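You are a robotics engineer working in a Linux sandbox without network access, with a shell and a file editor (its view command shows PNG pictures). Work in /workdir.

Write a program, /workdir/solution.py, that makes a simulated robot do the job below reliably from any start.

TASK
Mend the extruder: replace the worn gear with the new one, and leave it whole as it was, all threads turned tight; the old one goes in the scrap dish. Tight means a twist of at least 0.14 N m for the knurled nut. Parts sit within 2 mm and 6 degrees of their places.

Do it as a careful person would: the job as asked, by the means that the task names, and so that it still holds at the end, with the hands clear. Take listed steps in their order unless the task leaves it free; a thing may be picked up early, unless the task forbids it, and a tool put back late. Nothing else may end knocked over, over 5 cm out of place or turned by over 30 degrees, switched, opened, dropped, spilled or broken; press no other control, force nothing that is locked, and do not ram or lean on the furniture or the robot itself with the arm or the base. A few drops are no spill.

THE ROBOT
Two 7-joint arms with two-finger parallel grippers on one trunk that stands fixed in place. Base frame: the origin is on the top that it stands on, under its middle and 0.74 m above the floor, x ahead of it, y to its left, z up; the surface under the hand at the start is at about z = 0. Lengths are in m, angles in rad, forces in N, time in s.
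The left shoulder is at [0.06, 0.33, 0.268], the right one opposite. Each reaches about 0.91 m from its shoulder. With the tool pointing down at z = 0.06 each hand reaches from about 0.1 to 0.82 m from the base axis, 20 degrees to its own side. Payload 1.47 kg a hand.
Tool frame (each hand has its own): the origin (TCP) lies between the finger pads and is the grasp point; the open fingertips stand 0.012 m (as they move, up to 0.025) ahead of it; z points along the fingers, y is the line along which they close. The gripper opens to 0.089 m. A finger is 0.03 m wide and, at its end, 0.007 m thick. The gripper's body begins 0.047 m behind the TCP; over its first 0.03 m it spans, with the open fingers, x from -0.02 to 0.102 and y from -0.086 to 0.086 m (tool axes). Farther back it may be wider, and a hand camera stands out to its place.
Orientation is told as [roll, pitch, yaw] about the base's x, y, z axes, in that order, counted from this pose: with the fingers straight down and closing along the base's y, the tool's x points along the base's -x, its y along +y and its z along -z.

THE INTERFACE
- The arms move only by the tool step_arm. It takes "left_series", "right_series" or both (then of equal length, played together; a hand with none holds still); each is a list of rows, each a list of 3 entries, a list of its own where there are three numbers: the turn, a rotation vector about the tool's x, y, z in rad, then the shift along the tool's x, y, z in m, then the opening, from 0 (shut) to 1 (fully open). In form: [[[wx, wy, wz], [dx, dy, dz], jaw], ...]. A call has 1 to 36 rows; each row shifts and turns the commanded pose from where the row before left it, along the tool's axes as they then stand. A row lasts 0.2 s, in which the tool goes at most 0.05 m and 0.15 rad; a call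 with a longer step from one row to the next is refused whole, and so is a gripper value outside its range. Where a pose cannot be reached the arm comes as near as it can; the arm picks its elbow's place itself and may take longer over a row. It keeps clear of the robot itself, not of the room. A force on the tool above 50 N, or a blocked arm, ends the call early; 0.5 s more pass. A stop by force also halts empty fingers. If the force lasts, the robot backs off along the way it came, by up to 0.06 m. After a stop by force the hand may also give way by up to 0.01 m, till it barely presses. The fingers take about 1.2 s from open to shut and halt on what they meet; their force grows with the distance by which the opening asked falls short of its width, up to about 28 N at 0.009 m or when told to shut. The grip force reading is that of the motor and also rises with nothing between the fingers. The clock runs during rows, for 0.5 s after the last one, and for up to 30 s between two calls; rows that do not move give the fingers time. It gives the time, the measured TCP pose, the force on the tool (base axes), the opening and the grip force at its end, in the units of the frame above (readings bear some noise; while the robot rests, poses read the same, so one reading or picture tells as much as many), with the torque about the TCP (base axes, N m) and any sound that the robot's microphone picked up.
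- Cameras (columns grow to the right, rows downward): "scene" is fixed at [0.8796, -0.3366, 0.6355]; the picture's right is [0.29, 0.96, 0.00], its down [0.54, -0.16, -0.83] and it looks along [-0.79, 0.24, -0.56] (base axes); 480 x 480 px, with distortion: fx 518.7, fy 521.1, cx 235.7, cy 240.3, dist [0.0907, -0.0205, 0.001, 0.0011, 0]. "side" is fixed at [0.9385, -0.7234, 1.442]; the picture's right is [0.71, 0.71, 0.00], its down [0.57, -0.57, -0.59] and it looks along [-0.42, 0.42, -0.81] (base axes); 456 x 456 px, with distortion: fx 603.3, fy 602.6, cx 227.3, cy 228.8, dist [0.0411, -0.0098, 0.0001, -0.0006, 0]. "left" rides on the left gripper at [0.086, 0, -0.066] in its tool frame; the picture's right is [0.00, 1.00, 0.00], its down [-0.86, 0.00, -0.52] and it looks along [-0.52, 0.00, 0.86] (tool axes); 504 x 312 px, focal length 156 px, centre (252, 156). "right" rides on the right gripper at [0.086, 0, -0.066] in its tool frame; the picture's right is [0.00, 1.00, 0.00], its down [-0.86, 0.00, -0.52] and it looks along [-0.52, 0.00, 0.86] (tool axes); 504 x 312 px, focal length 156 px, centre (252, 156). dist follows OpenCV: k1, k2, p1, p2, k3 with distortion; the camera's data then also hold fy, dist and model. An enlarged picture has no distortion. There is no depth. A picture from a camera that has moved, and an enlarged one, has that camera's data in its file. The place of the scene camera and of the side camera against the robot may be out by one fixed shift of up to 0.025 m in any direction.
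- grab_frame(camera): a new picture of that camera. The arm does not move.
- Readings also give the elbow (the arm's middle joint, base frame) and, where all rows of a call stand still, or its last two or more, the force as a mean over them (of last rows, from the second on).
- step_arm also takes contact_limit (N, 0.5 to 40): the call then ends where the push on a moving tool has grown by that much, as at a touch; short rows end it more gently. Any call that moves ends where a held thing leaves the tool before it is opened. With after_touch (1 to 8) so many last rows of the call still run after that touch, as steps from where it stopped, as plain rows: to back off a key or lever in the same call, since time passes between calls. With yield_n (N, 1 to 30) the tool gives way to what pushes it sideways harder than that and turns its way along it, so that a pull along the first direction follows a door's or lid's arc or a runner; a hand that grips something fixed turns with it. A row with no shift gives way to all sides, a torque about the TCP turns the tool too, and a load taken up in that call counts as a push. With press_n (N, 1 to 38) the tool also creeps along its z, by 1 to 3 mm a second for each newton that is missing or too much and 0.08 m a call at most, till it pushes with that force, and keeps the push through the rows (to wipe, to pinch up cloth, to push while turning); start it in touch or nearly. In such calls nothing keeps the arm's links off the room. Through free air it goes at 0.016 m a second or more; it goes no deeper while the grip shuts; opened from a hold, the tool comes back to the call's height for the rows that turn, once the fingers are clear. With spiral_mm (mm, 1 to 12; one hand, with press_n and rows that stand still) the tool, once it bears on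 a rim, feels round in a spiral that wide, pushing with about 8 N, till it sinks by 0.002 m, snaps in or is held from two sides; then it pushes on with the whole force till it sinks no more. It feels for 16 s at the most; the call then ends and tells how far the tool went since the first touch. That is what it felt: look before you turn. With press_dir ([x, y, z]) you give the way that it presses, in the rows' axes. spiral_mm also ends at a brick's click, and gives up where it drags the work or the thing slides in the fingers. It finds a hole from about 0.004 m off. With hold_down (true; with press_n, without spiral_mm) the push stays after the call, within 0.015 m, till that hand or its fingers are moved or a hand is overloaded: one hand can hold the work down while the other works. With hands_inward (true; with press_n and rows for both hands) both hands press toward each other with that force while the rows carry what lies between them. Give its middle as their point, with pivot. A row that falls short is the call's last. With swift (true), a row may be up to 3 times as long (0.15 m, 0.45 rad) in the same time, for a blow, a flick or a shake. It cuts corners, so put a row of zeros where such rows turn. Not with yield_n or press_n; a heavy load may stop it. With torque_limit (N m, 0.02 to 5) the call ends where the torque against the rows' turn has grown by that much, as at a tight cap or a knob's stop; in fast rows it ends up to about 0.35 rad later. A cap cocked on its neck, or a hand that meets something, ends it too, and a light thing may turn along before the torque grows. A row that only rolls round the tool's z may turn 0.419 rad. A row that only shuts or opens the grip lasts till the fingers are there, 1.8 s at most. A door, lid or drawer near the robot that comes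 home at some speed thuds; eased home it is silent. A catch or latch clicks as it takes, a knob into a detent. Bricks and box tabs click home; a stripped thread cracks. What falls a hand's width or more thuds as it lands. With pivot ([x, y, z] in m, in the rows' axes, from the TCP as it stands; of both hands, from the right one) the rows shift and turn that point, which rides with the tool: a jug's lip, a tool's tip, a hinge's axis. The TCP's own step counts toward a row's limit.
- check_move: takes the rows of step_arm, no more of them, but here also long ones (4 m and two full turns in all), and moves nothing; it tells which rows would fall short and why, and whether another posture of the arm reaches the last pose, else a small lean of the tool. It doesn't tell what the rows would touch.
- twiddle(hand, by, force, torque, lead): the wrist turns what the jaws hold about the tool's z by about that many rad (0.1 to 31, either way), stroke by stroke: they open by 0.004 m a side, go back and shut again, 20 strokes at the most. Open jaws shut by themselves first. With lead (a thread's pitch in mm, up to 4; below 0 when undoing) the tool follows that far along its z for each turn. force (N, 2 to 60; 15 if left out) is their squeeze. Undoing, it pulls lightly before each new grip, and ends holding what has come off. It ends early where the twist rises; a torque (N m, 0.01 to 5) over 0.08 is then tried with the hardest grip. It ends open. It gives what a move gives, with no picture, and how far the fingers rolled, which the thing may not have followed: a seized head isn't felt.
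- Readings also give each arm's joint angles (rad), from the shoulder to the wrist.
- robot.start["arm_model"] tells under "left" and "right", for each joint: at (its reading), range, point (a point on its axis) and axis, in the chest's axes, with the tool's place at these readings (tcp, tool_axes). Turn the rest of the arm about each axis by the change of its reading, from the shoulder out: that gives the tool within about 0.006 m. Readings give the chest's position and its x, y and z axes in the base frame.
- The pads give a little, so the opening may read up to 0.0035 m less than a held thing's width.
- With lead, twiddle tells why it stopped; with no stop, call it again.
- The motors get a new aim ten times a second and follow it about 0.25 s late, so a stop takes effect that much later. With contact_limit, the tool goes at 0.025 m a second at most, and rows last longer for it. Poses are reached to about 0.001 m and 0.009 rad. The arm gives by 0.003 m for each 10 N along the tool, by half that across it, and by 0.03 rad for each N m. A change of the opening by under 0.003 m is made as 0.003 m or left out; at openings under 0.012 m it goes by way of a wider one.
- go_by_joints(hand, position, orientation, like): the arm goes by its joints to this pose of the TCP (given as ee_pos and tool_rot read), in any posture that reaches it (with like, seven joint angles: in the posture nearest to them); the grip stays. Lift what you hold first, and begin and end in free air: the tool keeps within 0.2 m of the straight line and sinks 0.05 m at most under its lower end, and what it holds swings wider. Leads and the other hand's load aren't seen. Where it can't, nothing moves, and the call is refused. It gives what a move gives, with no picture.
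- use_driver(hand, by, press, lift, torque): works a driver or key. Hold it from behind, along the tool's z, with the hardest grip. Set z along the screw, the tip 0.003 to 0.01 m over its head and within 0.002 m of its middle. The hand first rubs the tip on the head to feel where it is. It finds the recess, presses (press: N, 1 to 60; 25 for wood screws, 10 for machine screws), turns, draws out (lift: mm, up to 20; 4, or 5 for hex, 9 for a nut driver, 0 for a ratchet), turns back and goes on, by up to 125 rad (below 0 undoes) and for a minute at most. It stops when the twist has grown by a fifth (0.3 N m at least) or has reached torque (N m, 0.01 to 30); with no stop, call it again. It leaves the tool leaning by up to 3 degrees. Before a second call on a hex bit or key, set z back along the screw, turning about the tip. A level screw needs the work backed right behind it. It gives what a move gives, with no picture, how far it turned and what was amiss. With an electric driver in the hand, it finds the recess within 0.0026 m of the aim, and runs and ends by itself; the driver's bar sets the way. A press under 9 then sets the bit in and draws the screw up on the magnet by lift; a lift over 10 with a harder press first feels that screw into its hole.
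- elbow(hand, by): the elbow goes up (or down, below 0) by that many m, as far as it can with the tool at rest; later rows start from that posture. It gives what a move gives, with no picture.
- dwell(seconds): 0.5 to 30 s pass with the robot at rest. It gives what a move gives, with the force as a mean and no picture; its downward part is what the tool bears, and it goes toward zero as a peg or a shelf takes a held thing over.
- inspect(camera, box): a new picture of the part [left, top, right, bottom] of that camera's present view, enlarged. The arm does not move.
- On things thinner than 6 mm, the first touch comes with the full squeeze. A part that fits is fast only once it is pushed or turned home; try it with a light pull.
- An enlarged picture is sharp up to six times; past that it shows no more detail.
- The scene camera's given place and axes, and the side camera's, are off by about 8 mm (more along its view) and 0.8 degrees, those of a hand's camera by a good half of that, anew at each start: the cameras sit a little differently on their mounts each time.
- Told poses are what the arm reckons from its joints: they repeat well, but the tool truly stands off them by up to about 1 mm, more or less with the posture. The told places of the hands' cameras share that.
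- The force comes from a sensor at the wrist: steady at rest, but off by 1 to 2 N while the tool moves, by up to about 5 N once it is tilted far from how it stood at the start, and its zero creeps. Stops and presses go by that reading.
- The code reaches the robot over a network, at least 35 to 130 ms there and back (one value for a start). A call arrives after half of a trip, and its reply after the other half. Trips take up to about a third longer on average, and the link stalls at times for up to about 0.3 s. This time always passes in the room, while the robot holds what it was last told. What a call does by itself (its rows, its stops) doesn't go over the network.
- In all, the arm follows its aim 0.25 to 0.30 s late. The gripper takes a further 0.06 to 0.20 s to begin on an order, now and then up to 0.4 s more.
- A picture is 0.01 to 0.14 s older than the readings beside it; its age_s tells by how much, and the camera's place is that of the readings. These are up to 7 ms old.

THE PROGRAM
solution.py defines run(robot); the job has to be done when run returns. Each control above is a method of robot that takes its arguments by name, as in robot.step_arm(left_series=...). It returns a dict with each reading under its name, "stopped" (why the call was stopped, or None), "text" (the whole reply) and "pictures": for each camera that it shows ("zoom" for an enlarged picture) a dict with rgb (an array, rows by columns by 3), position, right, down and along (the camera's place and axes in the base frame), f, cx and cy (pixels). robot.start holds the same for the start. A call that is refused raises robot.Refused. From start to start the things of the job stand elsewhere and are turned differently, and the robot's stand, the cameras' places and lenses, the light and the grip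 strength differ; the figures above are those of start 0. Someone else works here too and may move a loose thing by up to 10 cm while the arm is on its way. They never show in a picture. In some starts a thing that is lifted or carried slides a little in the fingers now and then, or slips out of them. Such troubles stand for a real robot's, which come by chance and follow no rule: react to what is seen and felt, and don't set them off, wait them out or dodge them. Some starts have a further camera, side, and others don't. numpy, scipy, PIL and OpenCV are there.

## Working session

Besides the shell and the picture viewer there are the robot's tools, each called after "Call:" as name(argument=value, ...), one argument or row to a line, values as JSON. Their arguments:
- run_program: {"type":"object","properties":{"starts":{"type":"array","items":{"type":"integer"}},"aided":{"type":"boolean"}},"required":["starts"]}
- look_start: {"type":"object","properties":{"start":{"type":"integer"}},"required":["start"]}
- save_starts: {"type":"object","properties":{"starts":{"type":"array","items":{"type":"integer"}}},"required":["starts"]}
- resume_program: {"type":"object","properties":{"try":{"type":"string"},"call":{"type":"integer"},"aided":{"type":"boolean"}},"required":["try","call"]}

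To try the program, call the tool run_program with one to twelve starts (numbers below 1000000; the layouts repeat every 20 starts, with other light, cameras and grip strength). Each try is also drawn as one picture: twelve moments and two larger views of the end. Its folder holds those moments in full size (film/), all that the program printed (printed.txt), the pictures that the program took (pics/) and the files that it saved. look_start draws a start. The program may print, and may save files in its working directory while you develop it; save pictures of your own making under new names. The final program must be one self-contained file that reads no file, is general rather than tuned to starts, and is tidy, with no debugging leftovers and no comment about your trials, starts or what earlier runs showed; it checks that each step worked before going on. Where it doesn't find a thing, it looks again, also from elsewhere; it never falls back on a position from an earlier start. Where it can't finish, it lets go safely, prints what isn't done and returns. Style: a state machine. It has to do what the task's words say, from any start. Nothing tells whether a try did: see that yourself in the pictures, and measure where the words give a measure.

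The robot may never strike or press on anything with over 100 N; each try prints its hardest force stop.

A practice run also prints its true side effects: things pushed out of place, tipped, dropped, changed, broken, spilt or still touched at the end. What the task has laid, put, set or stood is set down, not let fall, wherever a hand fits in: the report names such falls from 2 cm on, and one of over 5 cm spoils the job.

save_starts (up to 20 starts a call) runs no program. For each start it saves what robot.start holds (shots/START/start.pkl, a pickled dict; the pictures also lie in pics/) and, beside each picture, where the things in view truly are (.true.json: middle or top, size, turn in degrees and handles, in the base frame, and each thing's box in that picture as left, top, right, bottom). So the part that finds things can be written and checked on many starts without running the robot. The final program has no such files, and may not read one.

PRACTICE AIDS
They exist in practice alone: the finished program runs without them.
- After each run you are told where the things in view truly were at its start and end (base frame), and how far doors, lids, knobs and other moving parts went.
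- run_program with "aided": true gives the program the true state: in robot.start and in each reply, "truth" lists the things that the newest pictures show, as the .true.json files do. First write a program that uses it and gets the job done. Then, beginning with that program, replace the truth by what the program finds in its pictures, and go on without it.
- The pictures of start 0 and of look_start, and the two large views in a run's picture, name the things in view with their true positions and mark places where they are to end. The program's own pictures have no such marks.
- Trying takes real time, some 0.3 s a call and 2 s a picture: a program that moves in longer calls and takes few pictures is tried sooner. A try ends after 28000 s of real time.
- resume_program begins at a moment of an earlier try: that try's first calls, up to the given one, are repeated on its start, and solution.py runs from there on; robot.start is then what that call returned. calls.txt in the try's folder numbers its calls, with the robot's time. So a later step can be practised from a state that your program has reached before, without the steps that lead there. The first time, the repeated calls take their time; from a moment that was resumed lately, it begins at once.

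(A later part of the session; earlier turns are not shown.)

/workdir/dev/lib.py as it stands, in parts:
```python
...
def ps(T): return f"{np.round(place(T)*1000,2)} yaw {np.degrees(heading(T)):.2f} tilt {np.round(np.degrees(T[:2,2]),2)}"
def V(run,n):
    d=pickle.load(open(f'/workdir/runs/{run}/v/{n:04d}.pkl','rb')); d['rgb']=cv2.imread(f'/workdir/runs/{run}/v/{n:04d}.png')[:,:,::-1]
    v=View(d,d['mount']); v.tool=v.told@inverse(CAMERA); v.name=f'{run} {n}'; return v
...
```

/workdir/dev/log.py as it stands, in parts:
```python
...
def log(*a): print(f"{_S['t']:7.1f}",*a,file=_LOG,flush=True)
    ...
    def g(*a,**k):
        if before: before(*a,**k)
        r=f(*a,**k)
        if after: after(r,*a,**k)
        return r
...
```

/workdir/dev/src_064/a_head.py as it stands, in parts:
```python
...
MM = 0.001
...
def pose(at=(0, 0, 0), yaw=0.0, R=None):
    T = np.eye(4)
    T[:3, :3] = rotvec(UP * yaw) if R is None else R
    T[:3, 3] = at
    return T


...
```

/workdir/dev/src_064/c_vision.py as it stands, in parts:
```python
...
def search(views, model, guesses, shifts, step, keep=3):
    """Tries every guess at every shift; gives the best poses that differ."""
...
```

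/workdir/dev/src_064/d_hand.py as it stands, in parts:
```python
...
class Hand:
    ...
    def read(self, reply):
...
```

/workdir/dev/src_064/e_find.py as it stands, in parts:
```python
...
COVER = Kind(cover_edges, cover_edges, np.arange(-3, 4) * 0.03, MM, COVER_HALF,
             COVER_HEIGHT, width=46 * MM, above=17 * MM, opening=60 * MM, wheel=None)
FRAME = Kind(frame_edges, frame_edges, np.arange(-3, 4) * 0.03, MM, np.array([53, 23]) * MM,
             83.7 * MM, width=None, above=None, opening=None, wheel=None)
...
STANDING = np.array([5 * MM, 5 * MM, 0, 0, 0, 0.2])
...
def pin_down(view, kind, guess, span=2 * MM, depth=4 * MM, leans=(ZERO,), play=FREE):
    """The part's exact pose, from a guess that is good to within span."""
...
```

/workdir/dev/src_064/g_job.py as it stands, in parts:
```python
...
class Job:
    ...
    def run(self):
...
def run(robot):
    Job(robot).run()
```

View /tmp/m142.png

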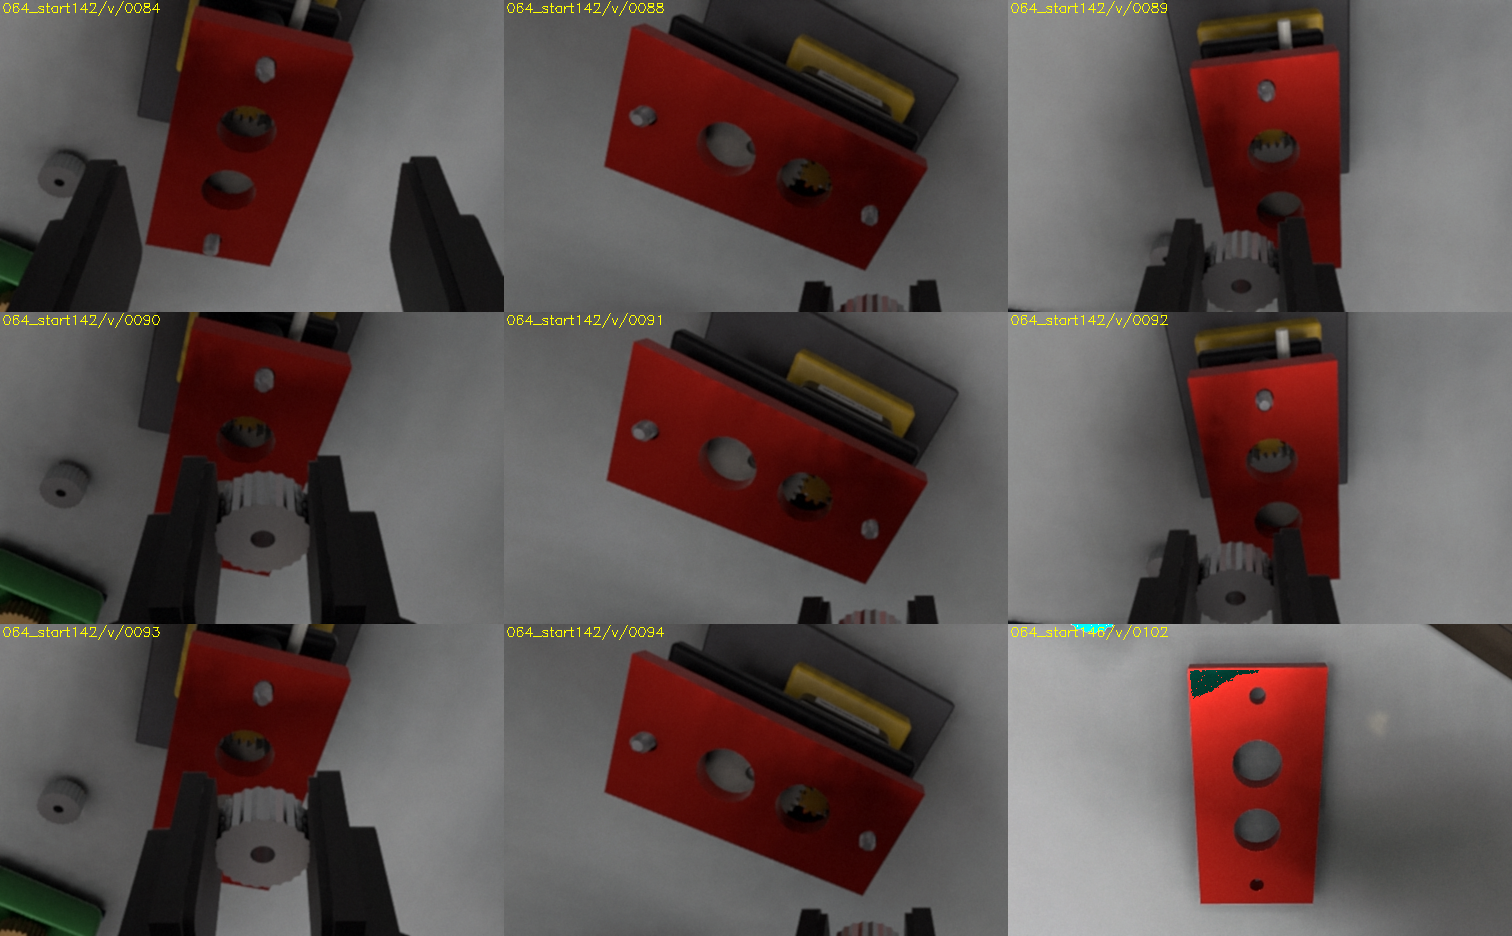

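```bash
cd /workdir; grep "calibrated\|detect COVER\|camera" runs/064_start142/log.txt | head -12 | sed 's/  */ /g'; cat src/c_vision.py src/e_find.py; ls dev/*.py | tr '\n' ' '
```

```text
 9.3 detect COVER v3 q0.79 [ 281.41 -217.88 83.7 ] yaw 120.9 tilt [2. 0.6]
 12.0 detect COVER v4 q0.78 [ 283.34 -214.96 82.06] yaw 120.7 tilt [ 0.1 -0.2]
 14.2 detect COVER v5 q0.78 [ 284.15 -213.53 83.27] yaw 120.3 tilt [-0.1 0.6]
 16.7 detect COVER v6 q0.71 [ 281.09 -209.24 83.14] yaw 120.1 tilt [1.8 2.8]
 19.0 detect COVER v7 q0.78 [ 280.65 -208.38 83.61] yaw 120.4 tilt [ 0.1 -0.2]
 22.1 detect COVER v8 q0.79 [ 275.75 -210.39 83.03] yaw 121.1 tilt [-1.1 0. ]
 24.4 detect COVER v9 q0.77 [ 275.25 -212.36 81.87] yaw 120.6 tilt [-0. 0.1]
 26.6 detect COVER v10 q0.68 [ 274.41 -212.17 83.76] yaw 120.8 tilt [-0. 0.]
 29.6 detect COVER v11 q0.83 [ 274.89 -215.92 83.07] yaw 119.9 tilt [-0.2 -1.1]
 29.6 calibrated [ 3.59 -2.96 -2.3 ] [-0. -0.002 0.0163] [ 279.14 -213.82 83.2 ] yaw 119.6 tilt [-0.1 0.1] misfit 0.63
 29.6 camera [ 86.38 -0.11 -65.58] [0.58 0.47 0.13]
 45.6 detect COVER v15 q0.67 [ 279.17 -214.06 83.12] yaw 119.5 tilt [-0.2 -0.1]


# ---------------------------------------------------------------- fitting edges to pictures

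def sample(image, uv, how=cv2.INTER_LINEAR):
    uv = uv.astype(np.float32)
    return cv2.remap(image, uv[..., 0], uv[..., 1], how)


class View:
    """A picture with its camera; mount corrects the camera's told pose, and cast its colours."""

    def __init__(self, picture, mount=np.eye(4), cast=None):
        self.rgb = picture['rgb'].astype(np.float32)
        self.size = np.array(self.rgb.shape[1::-1])
        self.f = picture['f']
        self.centre = np.array([picture['cx'], picture['cy']]) - 0.5
        u, _, v = np.linalg.svd(np.stack([picture['right'], picture['down'], picture['along']], 1))
        self.told = pose(picture['position'], R=u @ v)
        self.correct(mount)
        self.cast = self.table_hue() if cast is None else cast
        self.rgb /= self.cast
        self.tone = np.sqrt(self.rgb + 10) / 12
        self.flows = {}

    def table_hue(self):
        """The table is grey, so its hue in the picture is the colour cast."""
        rgb = sample(self.rgb, self.project(X * 0.3 + grid((X, 0.15, 5 * MM), (Y, 0.5, 5 * MM)))[None])[0]
        rgb = rgb[(rgb.min(1) > 30) & (rgb.max(1) < 250) & (rgb.max(1) < 1.7 * rgb.min(1))]
        return np.median(rgb / rgb.mean(1, keepdims=True), axis=0) if len(rgb) else np.ones(3)

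    def correct(self, mount):
        camera = self.told @ mount
        self.axes, self.eye = camera[:3, :3], place(camera)

    def project(self, points):
        q = (points - self.eye) @ self.axes
        return self.centre + self.f * q[..., :2] / np.maximum(q[..., 2:], MM)

    def ray(self, uv):
        q = (np.asarray(uv) - self.centre) / self.f
        return np.concatenate([q, np.ones_like(q[..., :1])], -1) @ self.axes.T

    def onto(self, uv, z):
        ray = self.ray(uv)
        return self.eye + ray * (z - self.eye[2]) / np.minimum(ray[..., 2:], -1e-3)

    def scale(self, point):
        """Pixels to the metre at that point."""
        return self.f / max((point - self.eye) @ self.axes[:, 2], MM)

    def flow(self, blur):
        """The direction of the edges as a double-angle vector, near length 1 on a clear edge."""
        blur = round(blur * 2) / 2
        if blur not in self.flows:
            smooth = cv2.GaussianBlur(self.tone, (0, 0), blur)
            gx, gy = (cv2.Sobel(smooth, -1, *order, scale=1 / 8) for order in ((1, 0), (0, 1)))
            xx, yy, xy = (gx * gx).sum(2), (gy * gy).sum(2), (gx * gy).sum(2)
            self.flows[blur] = np.dstack([xx - yy, 2 * xy]) / (xx + yy + (0.02 / blur) ** 2)[..., None]
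        return self.flows[blur]

    def outline(self, model, T):
        """The model's points in the room, their pixels and their normals in the picture."""
        points, along = model(apply(inverse(T), self.eye))
        points, along = apply(T, points), along @ T[:3, :3].T
        uv = self.project(points)
        return points, uv, unit((self.project(points + 0.1 * MM * along) - uv)[:, ::-1] * (1, -1))

    def match(self, model, T, reach):
        """Looks across each of the model's edges, reach pixels either way, for an edge that runs alike."""
        points, uv, normal = self.outline(model, T)
        steps = np.arange(-reach - 2.5, reach + 2.6, 0.5)
        profile = sample(self.tone, uv[:, None] + steps[:, None] * normal[:, None], cv2.INTER_CUBIC)
        slope = length(ndimage.gaussian_filter1d(profile, 1.2, axis=1, order=1, mode='nearest'))[:, 4:-4]
        steps = steps[5:-5]
        peaks = slope[:, 1:-1] * (slope[:, 1:-1] >= np.maximum(slope[:, :-2], slope[:, 2:]))
        k, i = (peaks * np.exp(-0.5 * (steps / reach) ** 2)).argmax(1), np.arange(len(uv))
        a, b, c = slope[i, k], slope[i, k + 1], slope[i, k + 2]
        found = uv + normal * (steps[k] + 0.25 * (a - c) / np.minimum(a - 2 * b + c, -1e-6))[:, None]
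        alike = (sample(self.flow(1), found[None])[0] * doubled(normal)).sum(1) > 0.1
        ok = (peaks[i, k] > 0.006) & alike & ((uv > 3) & (uv < self.size - 4)).all(1)
        return Match(self, apply(inverse(T), points[ok]), found[ok], normal[ok], len(uv))


class Match(namedtuple('Match', 'view points found normal sought')):
    def misfit(self, T):
        """The misfit in pixels, its slope with a shift of each point, and the points in the room."""
        view, points = self.view, apply(T, self.points)
        uv = view.project(points)
        inward = -(self.normal * (uv - view.centre)).sum(1) / view.f
        depth = (points - view.eye) @ view.axes[:, 2]
        slope = np.c_[self.normal, inward] @ view.axes.T * (view.f / depth)[:, None]
        return ((uv - self.found) * self.normal).sum(1), slope, points


Fit = namedtuple('Fit', 'quality pose')


def doubled(normal):
    return np.stack([normal[:, 0] ** 2 - normal[:, 1] ** 2, 2 * normal[:, 0] * normal[:, 1]], 1)


def nudged(T, step):
    """Shifts a pose and turns it about its own origin."""
    return pose(place(T) + step[:3], R=rotvec(step[3:]) @ T[:3, :3])


def solve(slopes, misfit, tolerance, stiffness=0.0, strain=0.0):
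    """One robust least-squares step, held back by springs of that stiffness."""
    weighted = slopes.T / (1 + (misfit / tolerance) ** 2)
    springs = np.eye(slopes.shape[1]) * stiffness
    return -np.linalg.solve(weighted @ slopes + springs, weighted @ misfit + stiffness * strain)


def quality(views, model, T):
    """The share of the model's edges that the pictures show just there."""
    matches = [view.match(model, T, 1.5) for view in views]
    return sum((abs(m.misfit(T)[0]) < 0.8).sum() for m in matches) / sum(m.sought for m in matches)


def refine(views, model, T, play, axes=np.eye(3), reaches=(4, 2.5, 1.5)):
    """Fits a pose to the edges near it; play says how far it may shift along and turn about the axes."""
    basis = np.kron(np.eye(2), axes) * play
    moved = np.zeros(6)
    for reach in reaches:
        matches = [view.match(model, T, reach) for view in views]
        for _ in range(3):
            misfit, slope, points = join(*(m.misfit(T) for m in matches))
            slopes = np.c_[slope, np.cross(points - place(T), slope)] @ basis
            step = solve(slopes, misfit, reach / 3, 2.0, moved)
            T, moved = nudged(T, basis @ step), moved + step
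    return Fit(quality(views, model, T), T)


def search(views, model, guesses, shifts, step, keep=3):
    """Tries every guess at every shift; gives the best poses that differ."""
    flows = [view.flow(max(1, 0.5 * step * view.scale(place(guesses[0])))) for view in views]
    found = []
    for T in guesses:
        score = np.zeros(len(shifts))
        for view, flow in zip(views, flows):
            points, _, normal = view.outline(model, T)
            score += (sample(flow, view.project(points + shifts[:, None])) * doubled(normal)).sum(2).mean(1)
        for _ in range(keep):
            top = score.argmax()
            found.append(Fit(score[top] / len(views), pose(shifts[top]) @ T))
            score[length(shifts - shifts[top]) < 3 * step] = -np.inf
    return sorted(found, key=lambda fit: -fit.quality)[:keep]


def grid(*spans):
    """All sums of steps along (direction, half range, step)."""
    shifts = np.zeros((1, 3))
    for direction, half, step in spans:
        count = round(half / step)
        shifts = (shifts[:, None] + np.outer(np.arange(-count, count + 1) * step, direction)).reshape(-1, 3)
    return shifts


def best(fits):
    return max(fits, key=lambda fit: fit.quality)


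# ---------------------------------------------------------------- finding parts in pictures

Kind = namedtuple('Kind', 'edges rough turns step half height width above opening wheel')
NUT = Kind(NUT_SHAPE.edges, NUT_SHAPE.rough, NUT_SHAPE.turns, 0.5 * MM, np.array([11, 11]) * MM,
           NUT_HEIGHT, width=22 * MM, above=15 * MM, opening=34 * MM, wheel=NUT_SHAPE)
GEAR = Kind(GEAR_SHAPE.edges, GEAR_SHAPE.rough, GEAR_SHAPE.turns, 0.5 * MM, np.array([18, 18]) * MM,
            GEAR_HEIGHT, width=34.3 * MM, above=18 * MM, opening=46 * MM, wheel=GEAR_SHAPE)
COVER = Kind(cover_edges, cover_edges, np.arange(-3, 4) * 0.03, MM, COVER_HALF,
             COVER_HEIGHT, width=46 * MM, above=17 * MM, opening=60 * MM, wheel=None)
FRAME = Kind(frame_edges, frame_edges, np.arange(-3, 4) * 0.03, MM, np.array([53, 23]) * MM,
             83.7 * MM, width=None, above=None, opening=None, wheel=None)

SEEN, CLEARLY_SEEN = 0.58, 0.75
FREE = np.array([5 * MM] * 3 + [0.2] * 3)
STANDING = np.array([5 * MM, 5 * MM, 0, 0, 0, 0.2])
DISH_SIZE, DISH_RIM = 75 * MM, 25 * MM
LEANING = np.radians(38)
TILTS = ((np.pi, 1), (LEANING, 12), (0.33, 6), (1.1, 18), (np.pi / 2, 24), (2.04, 18), (2.45, 12), (2.8, 6))


def middle(kind, T):
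    """The middle of a nut's or gear's disc, or of another part's top."""
    return apply(T, -UP * kind.wheel.thickness / 2) if kind.wheel else place(T)


def foot(kind, T):
    """The point under the part's middle at the height of its lowest point."""
    lowest = apply(T, kind.wheel.hull)[:, 2].min() if kind.wheel else T[2, 3] - kind.height
    return flat(middle(kind, T)) + UP * lowest


def crown(kind, T):
    """The point over the part's middle at the height of its highest point."""
    highest = apply(T, kind.wheel.hull)[:, 2].max() if kind.wheel else T[2, 3]
    return flat(middle(kind, T)) + UP * highest


def standing(kind, T, at):
    """The pose shifted so that the part rests on that point."""
    return pose(at - foot(kind, T)) @ T


def rests(kind, at, tilts=TILTS):
    """The ways in which a part can lie at that point; tilts are angles, each with its number of directions."""
    if kind.wheel:
        turns = [ZERO, *np.concatenate([ring(0, angle, count)[0] for angle, count in tilts])]
    else:
        turns = np.outer(np.arange(0, TURN if kind is FRAME else np.pi, 0.15), UP)
    return [standing(kind, pose(R=rotvec(turn)), at) for turn in turns]


def has_fallen(T):
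    return tilt(T) > LEANING + 0.2


def pin_down(view, kind, guess, span=2 * MM, depth=4 * MM, leans=(ZERO,), play=FREE):
    """The part's exact pose, from a guess that is good to within span."""
    guesses = [nudged(guess, np.r_[0, 0, 0, lean]) @ pose(yaw=turn) for lean in leans for turn in kind.turns]
    shifts = grid((view.axes[:, 0], span, kind.step), (view.axes[:, 1], span, kind.step),
                  (unit(place(guess) - view.eye), depth, 4 * kind.step))
    if not play[2]:
        shifts = grid((X, span, kind.step), (Y, span, kind.step))
    return best(refine([view], kind.edges, fit.pose, play, reaches=(3, 2, 1.5))
                for fit in search([view], kind.edges, guesses, shifts, kind.step))


def detect(view, kind, guesses, span, depth=4 * MM):
    """The part's exact pose, from rough guesses at how and where it lies, the likeliest first."""
    step = 1.5 * MM
    shifts = grid((X, span, step), (Y, span, step))
    rough = search([view], kind.rough, guesses, shifts, step, keep=4)
    plain = search([view], kind.rough, guesses[:1], shifts, step, keep=2) if len(guesses) > 1 else []
    fit = best(pin_down(view, kind, guess.pose, depth=depth) for guess in rough + plain)
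    if fit.quality < CLEARLY_SEEN:
        leans = grid((X, 0.12, 0.12), (Y, 0.12, 0.12))
        fit = best([fit] + [pin_down(view, kind, guess.pose, 1.5 * MM, depth, leans) for guess in rough[:2]])
    return fit


def either_way_up(view, kind, fit):
    """The better of a nut's or gear's fit and the one with its hub on the disc's other face."""
    if not kind.wheel:
        return fit
    other = pin_down(view, kind, fit.pose @ pose(-UP * kind.wheel.thickness, R=rotvec(X * np.pi)), MM, 0)
    return other if other.quality > fit.quality + 0.02 else fit


def triangulate(views, kind, at):
    """The pose of a nut or gear that lies any way up at about that point; one of the views may miss it."""
    step, fits = 1.5 * MM, []
    shifts = grid((X, 0.015, step), (Y, 0.015, step), (UP, 9 * MM, 3 * MM)) + UP * 9 * MM
    for tilts in TILTS:
        for guess in search(views, kind.rough, rests(kind, at, [tilts]), shifts, step, keep=2):
            T = best(refine(views, kind.edges, guess.pose @ pose(yaw=turn), FREE) for turn in kind.turns).pose
            fits.append(Fit(np.median([pin_down(view, kind, T).quality for view in views]), T))
    return best(fits)


def lumps(view, near, radius):
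    """The places round a point where edges crowd within that radius and hardly any lie about it."""
    step = 2 * MM
    cells = (grid((X, 0.1, step), (Y, 0.1, step)) + near).reshape(101, 101, 3)
    out = length(cells[20:-20, 20:-20] - near) / radius
    inner, outer = out < 1.1, (out > 1.5) & (out < 2.1)
    busy = length(sample(view.flow(1), view.project(cells)))
    score = cv2.filter2D(busy, -1, inner / inner.sum() - 1.5 * outer / outer.sum())
    peaks = (score == ndimage.maximum_filter(score, 15)) & (score > 0.33)
    return cells[peaks][np.argsort(-score[peaks])]


def colour_masks(view):
    """Where the picture is the cover's red, the dish's green and the board's blue."""
    r, g, b = np.moveaxis(cv2.GaussianBlur(view.rgb, (0, 0), 0.8) + 8, 2, 0)
    return {'red': (r > 1.6 * g) & (g - b < 0.2 * (r - g)),
            'green': (g > 1.18 * r) & (g > 1.18 * b),
            'blue': (b > 1.25 * r) & (b > 1.08 * g)}


def patch(view, colour, z, size):
    """The patch of that colour, at height z, that is most like a rectangle of that size."""
    fits = [Fit(0, None)]
    mask = colour_masks(view)[colour].astype(np.uint8)
    for contour in cv2.findContours(mask, cv2.RETR_EXTERNAL, cv2.CHAIN_APPROX_NONE)[0]:
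        if len(contour) < 12:
            continue
        centre, sides, angle = cv2.minAreaRect(view.onto(contour[:, 0], z)[:, :2].astype(np.float32))
        ratios = (np.sort(sides)[::-1] + MM) / size
        if np.hypot(*centre) < 0.75 and centre[0] > 0.05:
            yaw = np.radians(angle + 90 * (sides[1] > sides[0]))
            fits.append(Fit(np.minimum(ratios, 1 / ratios).prod(), pose((*centre, z), yaw)))
    return best(fits)


def sight(views, colour, z, size):
    """The rough pose of a coloured thing from the view that shows it best, or None."""
    fit = best(patch(view, colour, z, size) for view in views)
    return fit.pose if fit.quality > 0.5 else None


def colour_of(view, kind, T):
    """Whether the part's top is red, tan or, like white and grey, plain."""
    points = apply(T, ring(-UP * 3 * MM, 0.75, 24)[0] * (*kind.half, 1))
    r, g, b = np.median(sample(view.rgb, view.project(points)[None])[0], axis=0)
    return 'red' if r > 2.2 * g else 'tan' if r > 1.5 * b else 'plain'


def calibrate(views, fits):
    """The camera's mount and the cover's pose that explain all views, with the misfit left in pixels."""
    mount, T = np.eye(4), fits[0].pose
    matches = [view.match(cover_edges, fit.pose, 1.5) for view, fit in zip(views, fits)]
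    for tolerance in (100, 100, 10, 2, 1, 1):
        rows = []
        for m in matches:
            m.view.correct(mount)
            misfit, slope, points = m.misfit(T)
            axes, eye = m.view.axes, m.view.eye
            rows.append((np.c_[slope, np.cross(points - place(T), slope),
                               -slope @ axes, -np.cross(points - eye, slope) @ axes], misfit))
        slopes, misfit = join(*rows)
        step = solve(slopes, misfit, tolerance, 1.0)
        T, mount = nudged(T, step[:6]), mount @ nudged(np.eye(4), step[6:])
    return mount, T, max(np.median(abs(misfit)) for _, misfit in rows)
dev/base.py dev/dbg.py dev/dishdrift.py dev/dishtrack.py dev/drift.py dev/e1.py dev/e10.py dev/e11.py dev/e12.py dev/e13.py dev/e14.py dev/e15.py dev/e16.py dev/e17.py dev/e18.py dev/e19.py dev/e2.py dev/e20.py dev/e21.py dev/e3.py dev/e4.py dev/e5.py dev/e6.py dev/e7.py dev/e8.py dev/e9.py dev/falls.py dev/final_v1.py dev/kin.py dev/lib.py dev/log.py dev/mont.py dev/sub.py dev/sum.py dev/t1.py dev/t10.py dev/t11.py dev/t12.py dev/t13.py dev/t14.py dev/t15.py dev/t16.py dev/t17.py dev/t18.py dev/t19.py dev/t2.py dev/t20.py dev/t21.py dev/t3.py dev/t4.py dev/t5.py dev/t6.py dev/t7.py dev/t8.py dev/t9.py dev/truth.py dev/unused.py dev/vis.py dev/x_139.py dev/x_80.py dev/x_98.py dev/x_a.py dev/x_cap.py dev/x_creep.py dev/x_d.py dev/x_drop.py dev/x_el.py dev/x_flip.py dev/x_look.py dev/x_pull.py dev/x_rake.py dev/x_res.py dev/x_tw.py 
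```

```bash
cd /workdir; cat dev/lib.py | head -40; tail -30 dev/e21.py; sed -n 366,416p runs/064_start142/log.txt | grep " \. " | sed 's/  */ /g' | cut -c1-90
```

```text
import glob,pickle,time,json,sys
for _f in sorted(glob.glob('/workdir/src/[a-e]_*.py')): exec(compile(open(_f).read(),_f,'exec'))
np.set_printoptions(precision=4,suppress=True,linewidth=200)
_fix=pickle.load(open('/workdir/dev/cal0.pkl','rb'))[0]; M0=pose(_fix[3:6],R=rotvec(_fix[:3]))
def L(f,M=None):
    pic=pickle.load(open('/workdir/runs/'+f+'.pkl','rb')); v=View(pic,M0 if M is None else M); v.tool=pic.get('tool'); v.name=f; return v
def draw(view,model,T,sc=1.2,tag=''):
    im=cv2.resize(np.clip(255*(view.rgb/255)**0.7,0,255).astype(np.uint8)[:,:,::-1],None,fx=sc,fy=sc,interpolation=cv2.INTER_CUBIC)
    if model is not None:
        m=view.match(model,T,1.5); e=m.misfit(T)[0]
        for uv,col in ((view.outline(model,T)[1],(255,0,255)),(view.project(apply(T,m.points[abs(e)<0.8])),(0,255,0))):
            for u in uv:
                if abs(u).max()<5000: cv2.circle(im,tuple(int(x) for x in np.round(((u+0.5)*sc-0.5)*16)),14,col,-1,cv2.LINE_AA,4)
    cv2.putText(im,getattr(view,'name','')+' '+tag,(2,12),0,0.45,(0,255,255),1)
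    return im
def sheet(ims,cols,out='/workdir/dev/m.png'):
    h=max(i.shape[0] for i in ims); w=max(i.shape[1] for i in ims); rows=(len(ims)+cols-1)//cols
    M=np.zeros((rows*h,cols*w,3),np.uint8)
    for k,i in enumerate(ims): M[k//cols*h:k//cols*h+i.shape[0],k%cols*w:k%cols*w+i.shape[1]]=i
    cv2.imwrite(out,M)
def ps(T): return f"{np.round(place(T)*1000,2)} yaw {np.degrees(heading(T)):.2f} tilt {np.round(np.degrees(T[:2,2]),2)}"
def V(run,n):
    d=pickle.load(open(f'/workdir/runs/{run}/v/{n:04d}.pkl','rb')); d['rgb']=cv2.imread(f'/workdir/runs/{run}/v/{n:04d}.png')[:,:,::-1]
    v=View(d,d['mount']); v.tool=v.told@inverse(CAMERA); v.name=f'{run} {n}'; return v
def axis(T): return f"c {np.round(apply(T,(0,0,-0.005))*1000,1)} tilt {np.degrees(tilt(T)):.0f} dir {np.degrees(np.arctan2(T[1,2],T[0,2])):.0f}"
import glob,pickle,numpy as np,sys
from scipy.spatial.transform import Rotation
np.set_printoptions(precision=4,suppress=True,linewidth=200)
F=np.diag([-1.,1,-1])
for f in sorted(glob.glob('shots/*/start.pkl'),key=lambda f:int(f.split('/')[1]))[int(sys.argv[1]):]:
    s=pickle.load(open(f,'rb')); out=[]
    for side in('left','right'):
        p=s['pictures'][side]; R=Rotation.from_euler('xyz',s[side+'_tool_rot']).as_matrix()@F
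        C=np.stack([p['right'],p['down'],p['along']],1)
        nom=(Rotation.from_rotvec([0,-.5443,0])*Rotation.from_rotvec([0,0,np.pi/2])).as_matrix()
        out+=[np.round(R.T@(np.array(p['position'])-s[side+'_ee_pos'])*1000,1),np.round(Rotation.from_matrix(R.T@C@nom.T).as_rotvec()*1000,1),p['f']]
    print(f.split('/')[1],*out)
 454.9 . l [ 277.9 -213.1 140. ] y2.09 wr0.21 q3 0.22 ex0.15 F [ 0.4 0.8 -0.1] Tz -0.02 w 
 455.9 . l [ 288.4 -208.1 144.5] y1.97 wr0.08 q3 0.24 ex0.15 F [ 0.4 0.2 -0.2] Tz -0.02 w 
 457.2 . l [ 286.1 -236. 145.1] y2.36 wr0.47 q3 0.17 ex0.15 F [ 0.6 1. -0.5] Tz -0.02 w 0.
 459.0 . l [363.8 -89.8 144.5] y2.31 wr0.14 q3 0.14 ex0.14 F [0. 0.3 0. ] Tz -0.03 w 0.059
 460.5 . l [364.1 -89.8 144.4] y2.31 wr0.14 q3 0.14 ex0.14 F [0. 0.2 0.2] Tz -0.02 w 0.033
 461.4 . l [365.2 -89.9 145.6] y2.31 wr0.15 q3 0.14 ex0.14 F [0.6 0.1 0.3] Tz -0.02 w 0.03
 465.6 . l [365.2 -89.9 52.5] y2.30 wr0.17 q3 0.13 ex0.17 F [0.2 0.4 0.1] Tz -0.02 w 0.033
 467.2 . l [364.6 -89.5 28.1] y2.31 wr0.18 q3 0.13 ex0.18 F [ 0.2 0.3 -0.4] Tz -0.02 w 0.0
 468.2 . l [365.4 -90.5 27.6] y2.30 wr0.16 q3 0.13 ex0.18 F [ 0.5 0.4 -0.3] Tz -0.01 w 0.0
 469.4 . l [365.5 -90.6 27.6] y2.30 wr0.16 q3 0.13 ex0.18 F [ 0.6 0.5 -0.2] Tz -0.01 w 0.0
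 471.4 . l [365.5 -90.8 48.5] y2.30 wr0.16 q3 0.14 ex0.17 F [ 0.1 0. -0.2] Tz -0.02 w 0.02
 475.6 . l [ 288.5 -258.8 143.7] y-2.15 wr2.14 q3 -0.14 ex0.12 F [ 0.8 0.6 -0.7] Tz -0.02 
 479.9 . l [ 288.9 -207.9 145.8] y1.98 wr0.08 q3 0.24 ex0.15 F [ 0.2 0. -0.3] Tz -0.02 w 0
 481.9 . l [ 286. -235.8 145. ] y2.36 wr0.48 q3 0.17 ex0.15 F [ 0.5 0.8 -0.8] Tz -0.03 w 0
 485.4 . l [ 288.1 -259. 144.4] y-2.15 wr2.13 q3 -0.15 ex0.12 F [ 0.6 0. -0.3] Tz -0.03 w 
 489.7 . l [ 289.9 -207.4 146.1] y1.97 wr0.08 q3 0.23 ex0.15 F [ 0.4 0.2 -0.1] Tz -0.02 w 
 491.7 . l [ 285.7 -235.2 145.1] y2.36 wr0.47 q3 0.17 ex0.15 F [ 0.5 -0.1 0. ] Tz -0.02 w 
 495.3 . l [ 287. -259.3 144.2] y-2.15 wr2.14 q3 -0.15 ex0.12 F [ 0.3 0.5 -0.4] Tz -0.02 w
```

```bash
cd /workdir; cat > dev/e22.py <<'E'
exec(open('/workdir/dev/lib.py').read())
CAMERA=np.eye(4)
G=pose(np.array([278.13,-213.37,84.88])*MM,np.radians(119.4))
ims=[]
for z in (84.88,83.2):
  G[2,3]=z*MM
  for n in (84,88,90,91,93,94):
    v=V('064_start142',n); f=pin_down(v,COVER,G,6*MM,play=STANDING); g=pin_down(v,COVER,G,6*MM)
    print(z,n,f'{f.quality:.2f}',ps(f.pose),'| free',f'{g.quality:.2f}',ps(g.pose))
E
python3 dev/e22.py; grep "accept nut" runs/064_start142/log.txt | head -4; for r in runs/06[24]*; do python3 - $r <<'E'
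import re,sys
t=open(sys.argv[1]+'/log.txt').read()
c=re.search(r'calibrated.*\[.*\] \[.*\] \[(.*?)\]',t).group(1).split()[2]; s=re.search(r'stud \[(.*?)\]',t).group(1).split()[2]
print(sys.argv[1][-8:],c,round(float(s)-13,2),round(float(s)-13-float(c),2),end=' | ')
E
done
```

```text
84.88 84 0.47 [ 278.94 -214.14   84.88] yaw 120.08 tilt [0. 0.] | free 0.82 [ 277.85 -212.74   82.59] yaw 119.20 tilt [ 0.17 -0.39]
84.88 88 0.41 [ 278.73 -212.57   84.88] yaw 119.16 tilt [0. 0.] | free 0.93 [ 278.   -212.98   82.81] yaw 119.08 tilt [-0.27 -0.01]
84.88 90 0.43 [ 278.02 -213.77   84.88] yaw 119.31 tilt [0. 0.] | free 0.57 [ 277.55 -212.7    83.07] yaw 119.28 tilt [ 0.29 -0.32]
84.88 91 0.41 [ 278.64 -212.6    84.88] yaw 119.22 tilt [0. 0.] | free 0.91 [ 277.81 -213.08   82.46] yaw 119.18 tilt [-0.35  0.03]
84.88 93 0.41 [ 278.04 -213.62   84.88] yaw 119.25 tilt [0. 0.] | free 0.57 [ 277.55 -212.64   82.93] yaw 119.32 tilt [-0.65 -0.1 ]
84.88 94 0.44 [ 279.03 -212.48   84.88] yaw 119.61 tilt [0. 0.] | free 0.92 [ 278.13 -212.81   82.72] yaw 119.15 tilt [-0.28  0.16]
83.2 84 0.88 [ 278.11 -213.11   83.2 ] yaw 119.29 tilt [0. 0.] | free 0.82 [ 277.85 -212.76   82.61] yaw 119.20 tilt [ 0.11 -0.42]
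83.2 88 0.82 [ 278.26 -212.98   83.2 ] yaw 119.04 tilt [0. 0.] | free 0.93 [ 278.   -212.98   82.82] yaw 119.08 tilt [-0.28 -0.02]
83.2 90 0.57 [ 277.65 -212.85   83.2 ] yaw 119.30 tilt [0. 0.] | free 0.58 [ 277.54 -212.68   83.04] yaw 119.28 tilt [ 0.36 -0.28]
83.2 91 0.73 [ 278.28 -213.08   83.2 ] yaw 119.09 tilt [0. 0.] | free 0.91 [ 277.82 -213.08   82.47] yaw 119.18 tilt [-0.33  0.03]
83.2 93 0.55 [ 277.6  -212.69   83.2 ] yaw 119.39 tilt [0. 0.] | free 0.56 [ 277.55 -212.63   82.87] yaw 119.31 tilt [-0.65 -0.01]
83.2 94 0.78 [ 278.4  -212.77   83.2 ] yaw 119.02 tilt [0. 0.] | free 0.93 [ 278.12 -212.82   82.71] yaw 119.15 tilt [-0.29  0.14]
   47.0    accept nut v16 True q0.82 [ 298.39 -247.03   98.45] yaw -0.3 tilt [-0.2  0.8]
   52.3    accept nut v17 True q0.82 [ 298.3  -247.     97.88] yaw -0.3 tilt [0.  0.6]
   56.8    accept nut v18 True q0.82 [ 297.35 -245.91   96.77] yaw -0.5 tilt [-0.2  0.2]
   70.8    accept nut v19 True q0.83 [ 297.5  -245.62   97.45] yaw 0.1 tilt [-0.   0.1]
start125 83.22 83.07 -0.15 | start126 83.35 83.44 0.09 | start127 83.17 83.46 0.29 | start128 83.27 83.88 0.61 | start129 83.79 83.94 0.15 | start130 83.57 83.68 0.11 | start131 83.35 83.62 0.27 | start132 82.93 83.53 0.6 | start133 82.82 84.15 1.33 | start137 83.18 83.5 0.32 | start138 82.87 83.8 0.93 | start139 82.7 82.79 0.09 | start134 82.23 83.15 0.92 | start135 82.89 82.84 -0.05 | start136 82.57 83.63 1.06 | start140 83.27 83.63 0.36 | start141 82.84 83.15 0.31 | start142 83.2 84.88 1.68 | start143 83.95 83.77 -0.18 | start144 83.86 83.85 -0.01 | start145 82.9 83.2 0.3 | start146 83.24 83.41 0.17 | start147 83.21 83.55 0.34 | start148 82.73 83.77 1.04 | 
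```

```bash
cd /workdir; cat > dev/e23.py <<'E'
import glob,re,numpy as np
np.set_printoptions(precision=2,suppress=True,linewidth=200)
R=[]
for f in sorted(glob.glob('/workdir/runs/0[56]*/log.txt')):
    t=open(f).read()
    c=re.search(r'calibrated.*\[.*\] \[.*\] \[(.*?)\]',t); s=re.search(r'stud \[(.*?)\]',t)
    if not(c and s) or f.split('/')[-2]<'058': continue
    c=float(c.group(1).split()[2]); g=float(s.group(1).split()[2])-13
    parts=re.split(r'STATE (\w+) (\d)',t); first=[];last=[]
    for name,stud,body in zip(parts[1::3],parts[2::3],parts[3::3]):
        z=[float(m.split()[2])-13-c for m in re.findall(r'accept nut v\d+ True q\S+ \[(.*?)\]',body)]
        if name=='undo_nut' and len(z)>6: first+=z[1:3]
        if name=='tighten_nut' and len(z)>4: last+=z[-1:]
    home=[float(x)+g-c for x in re.findall(r'home at (\S+)',t)]
    if len(first)==4 and len(last)==2 and len(home)==2: R.append([c,g-c,*first,*last,*home])
R=np.array(R); print(len(R)); print(R.mean(0)); print(R.std(0))
for name,G in (('none',0*R[:,1]),('const',0*R[:,1]+.4),('one',R[:,1]),('half',R[:,1]/2),('mean2',R[:,2:4].mean(1)),('mean4',R[:,2:6].mean(1))):
    E=R[:,6:]-G[:,None]; print(name,'gauge',G.min().round(2),G.max().round(2),'mean',E.mean(0),'sd',E.std(0),'max',E.max(0),'min',E.min(0))
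E
python3 dev/e23.py
```

```text
57
[83.02  0.5   0.5   0.41  0.4   0.35  0.36  0.48  0.78  0.23]
[0.63 0.47 0.47 0.41 0.37 0.52 0.45 0.45 0.38 0.26]
none gauge 0.0 0.0 mean [0.36 0.48 0.78 0.23] sd [0.45 0.45 0.38 0.26] max [2.24 2.33 1.61 0.95] min [-0.22 -0.2  -0.2  -0.17]
const gauge 0.4 0.4 mean [-0.04  0.08  0.38 -0.17] sd [0.45 0.45 0.38 0.26] max [1.84 1.93 1.21 0.55] min [-0.62 -0.6  -0.6  -0.57]
one gauge -0.18 1.88 mean [-0.14 -0.02  0.29 -0.26] sd [0.24 0.46 0.31 0.44] max [0.36 1.32 1.12 0.62] min [-0.68 -1.01 -0.53 -1.31]
half gauge -0.09 0.94 mean [ 0.11  0.23  0.53 -0.01] sd [0.27 0.39 0.25 0.27] max [1.3  1.83 1.1  0.67] min [-0.34 -0.51 -0.11 -0.67]
mean2 gauge -0.23 1.67 mean [-0.1   0.02  0.33 -0.22] sd [0.31 0.3  0.22 0.32] max [1.23 1.11 1.16 0.5 ] min [-0.66 -0.89 -0.06 -0.89]
mean4 gauge -0.35 1.45 mean [-0.06  0.06  0.37 -0.18] sd [0.28 0.31 0.17 0.29] max [0.88 1.18 0.93 0.48] min [-0.53 -0.75  0.02 -0.81]
```

```bash
cd /workdir; cat > dev/e24.py <<'E'
exec(open('/workdir/dev/lib.py').read())
import re
CAMERA=np.eye(4)
offs=(-1,-.5,0,.5,1,1.5); A=[]
for f in sorted(glob.glob('/workdir/runs/06[24]*/log.txt')):
    t=open(f).read(); run=f.split('/')[-2]
    c=float(re.search(r'calibrated.*\[.*\] \[.*\] \[(.*?)\]',t).group(1).split()[2])
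    ms=list(re.finditer(r'accept extruder v(\d+) True q(\S+) \[(.*?)\] yaw (\S+)',t))
    for m in (ms[0],ms[-1]):
        v=V(run,int(m.group(1))); p=np.array(m.group(3).split(),float); g=p[2]-c; q=[]
        for o in offs:
            p[2]=c+o; q.append(pin_down(v,FRAME,pose(p*MM,np.radians(float(m.group(4)))),2*MM,play=STANDING).quality)
        A.append(q); print(run[-3:],f'{c:.1f} {g:5.2f}',m.group(2),np.round(q,2))
print(np.mean(A,0),np.min(A,0))
E
python3 dev/e24.py | awk 'NR%2==1'
```

```text
125 83.2 -0.15 0.88 [0.84 0.85 0.88 0.89 0.89 0.86]
126 83.3  0.09 0.73 [0.77 0.75 0.74 0.8  0.8  0.77]
127 83.2  0.29 0.72 [0.7  0.71 0.75 0.77 0.8  0.79]
128 83.3  0.61 0.84 [0.77 0.8  0.85 0.83 0.83 0.81]
129 83.8  0.15 0.83 [0.8  0.83 0.83 0.81 0.81 0.82]
130 83.6  0.11 0.78 [0.77 0.84 0.83 0.84 0.84 0.85]
131 83.3  0.27 0.74 [0.68 0.7  0.74 0.75 0.75 0.73]
132 82.9  0.60 0.82 [0.73 0.76 0.8  0.82 0.83 0.8 ]
133 82.8  1.33 0.90 [0.76 0.82 0.81 0.8  0.82 0.81]
137 83.2  0.32 0.83 [0.79 0.86 0.87 0.82 0.8  0.81]
138 82.9  0.93 0.74 [0.65 0.78 0.73 0.73 0.74 0.73]
139 82.7  0.09 0.88 [0.8  0.83 0.87 0.89 0.9  0.89]
134 82.2  0.92 0.68 [0.61 0.65 0.68 0.67 0.67 0.67]
135 82.9 -0.05 0.80 [0.82 0.82 0.83 0.81 0.81 0.78]
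136 82.6  1.06 0.71 [0.65 0.68 0.71 0.75 0.74 0.72]
140 83.3  0.36 0.89 [0.81 0.85 0.87 0.88 0.88 0.87]
141 82.8  0.31 0.93 [0.9  0.91 0.91 0.92 0.92 0.93]
142 83.2  1.68 0.64 [0.57 0.59 0.61 0.63 0.62 0.63]
143 84.0 -0.18 0.85 [0.8  0.84 0.87 0.88 0.88 0.91]
144 83.9 -0.01 0.87 [0.84 0.85 0.86 0.86 0.85 0.86]
145 82.9  0.30 0.89 [0.87 0.9  0.89 0.9  0.89 0.89]
146 83.2  0.17 0.77 [0.84 0.81 0.79 0.77 0.8  0.74]
147 83.2  0.34 0.81 [0.8  0.88 0.89 0.89 0.85 0.83]
148 82.7  1.04 0.79 [0.78 0.82 0.78 0.8  0.8  0.79]
[0.682  0.7084 0.7226 0.7272 0.7275 0.7223] [0.4558 0.4762 0.5102 0.5034 0.5068 0.517 ]
```

```bash
cd /workdir; cat >> dev/e23.py <<'E'
G=R[:,[2,4]].mean(1); E=R[:,6:]-G[:,None]; print('both','mean',E.mean(0),'sd',E.std(0),'max',E.max(0),'min',E.min(0))
print(R[np.argsort(-R[:,6:8].max(1))[:6]])
E
python3 dev/e23.py | tail -8; grep -n "gauged" src/*.py
```

```text
mean4 gauge -0.35 1.45 mean [-0.06  0.06  0.37 -0.18] sd [0.28 0.31 0.17 0.29] max [0.88 1.18 0.93 0.48] min [-0.53 -0.75  0.02 -0.81]
both mean [-0.09  0.03  0.33 -0.22] sd [0.28 0.32 0.16 0.32] max [0.83 1.27 0.81 0.63] min [-0.7  -0.61 -0.08 -0.87]
[[82.48  1.01  1.01  1.43  1.11  1.05  0.75  2.33  1.48  0.45]
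 [81.12  1.88  1.88  1.46  0.95  1.52  2.24  1.27  1.61  0.95]
 [83.2   1.68  1.68  0.57  0.48  1.4   1.58  1.01  1.39  0.65]
 [82.82  1.33  1.33 -0.65  0.74  1.33  1.57  0.61  1.5   0.71]
 [84.45  1.01  1.01  1.1   1.25 -0.24  0.47  1.51  1.42  0.42]
 [83.68  0.62  0.62  1.17  1.09  0.11  0.41  1.17  1.34  0.28]]
src/g_job.py:38:        self.gauged = self.mended = False
src/g_job.py:167:        if not self.gauged:
src/g_job.py:169:            self.gauged = True
```

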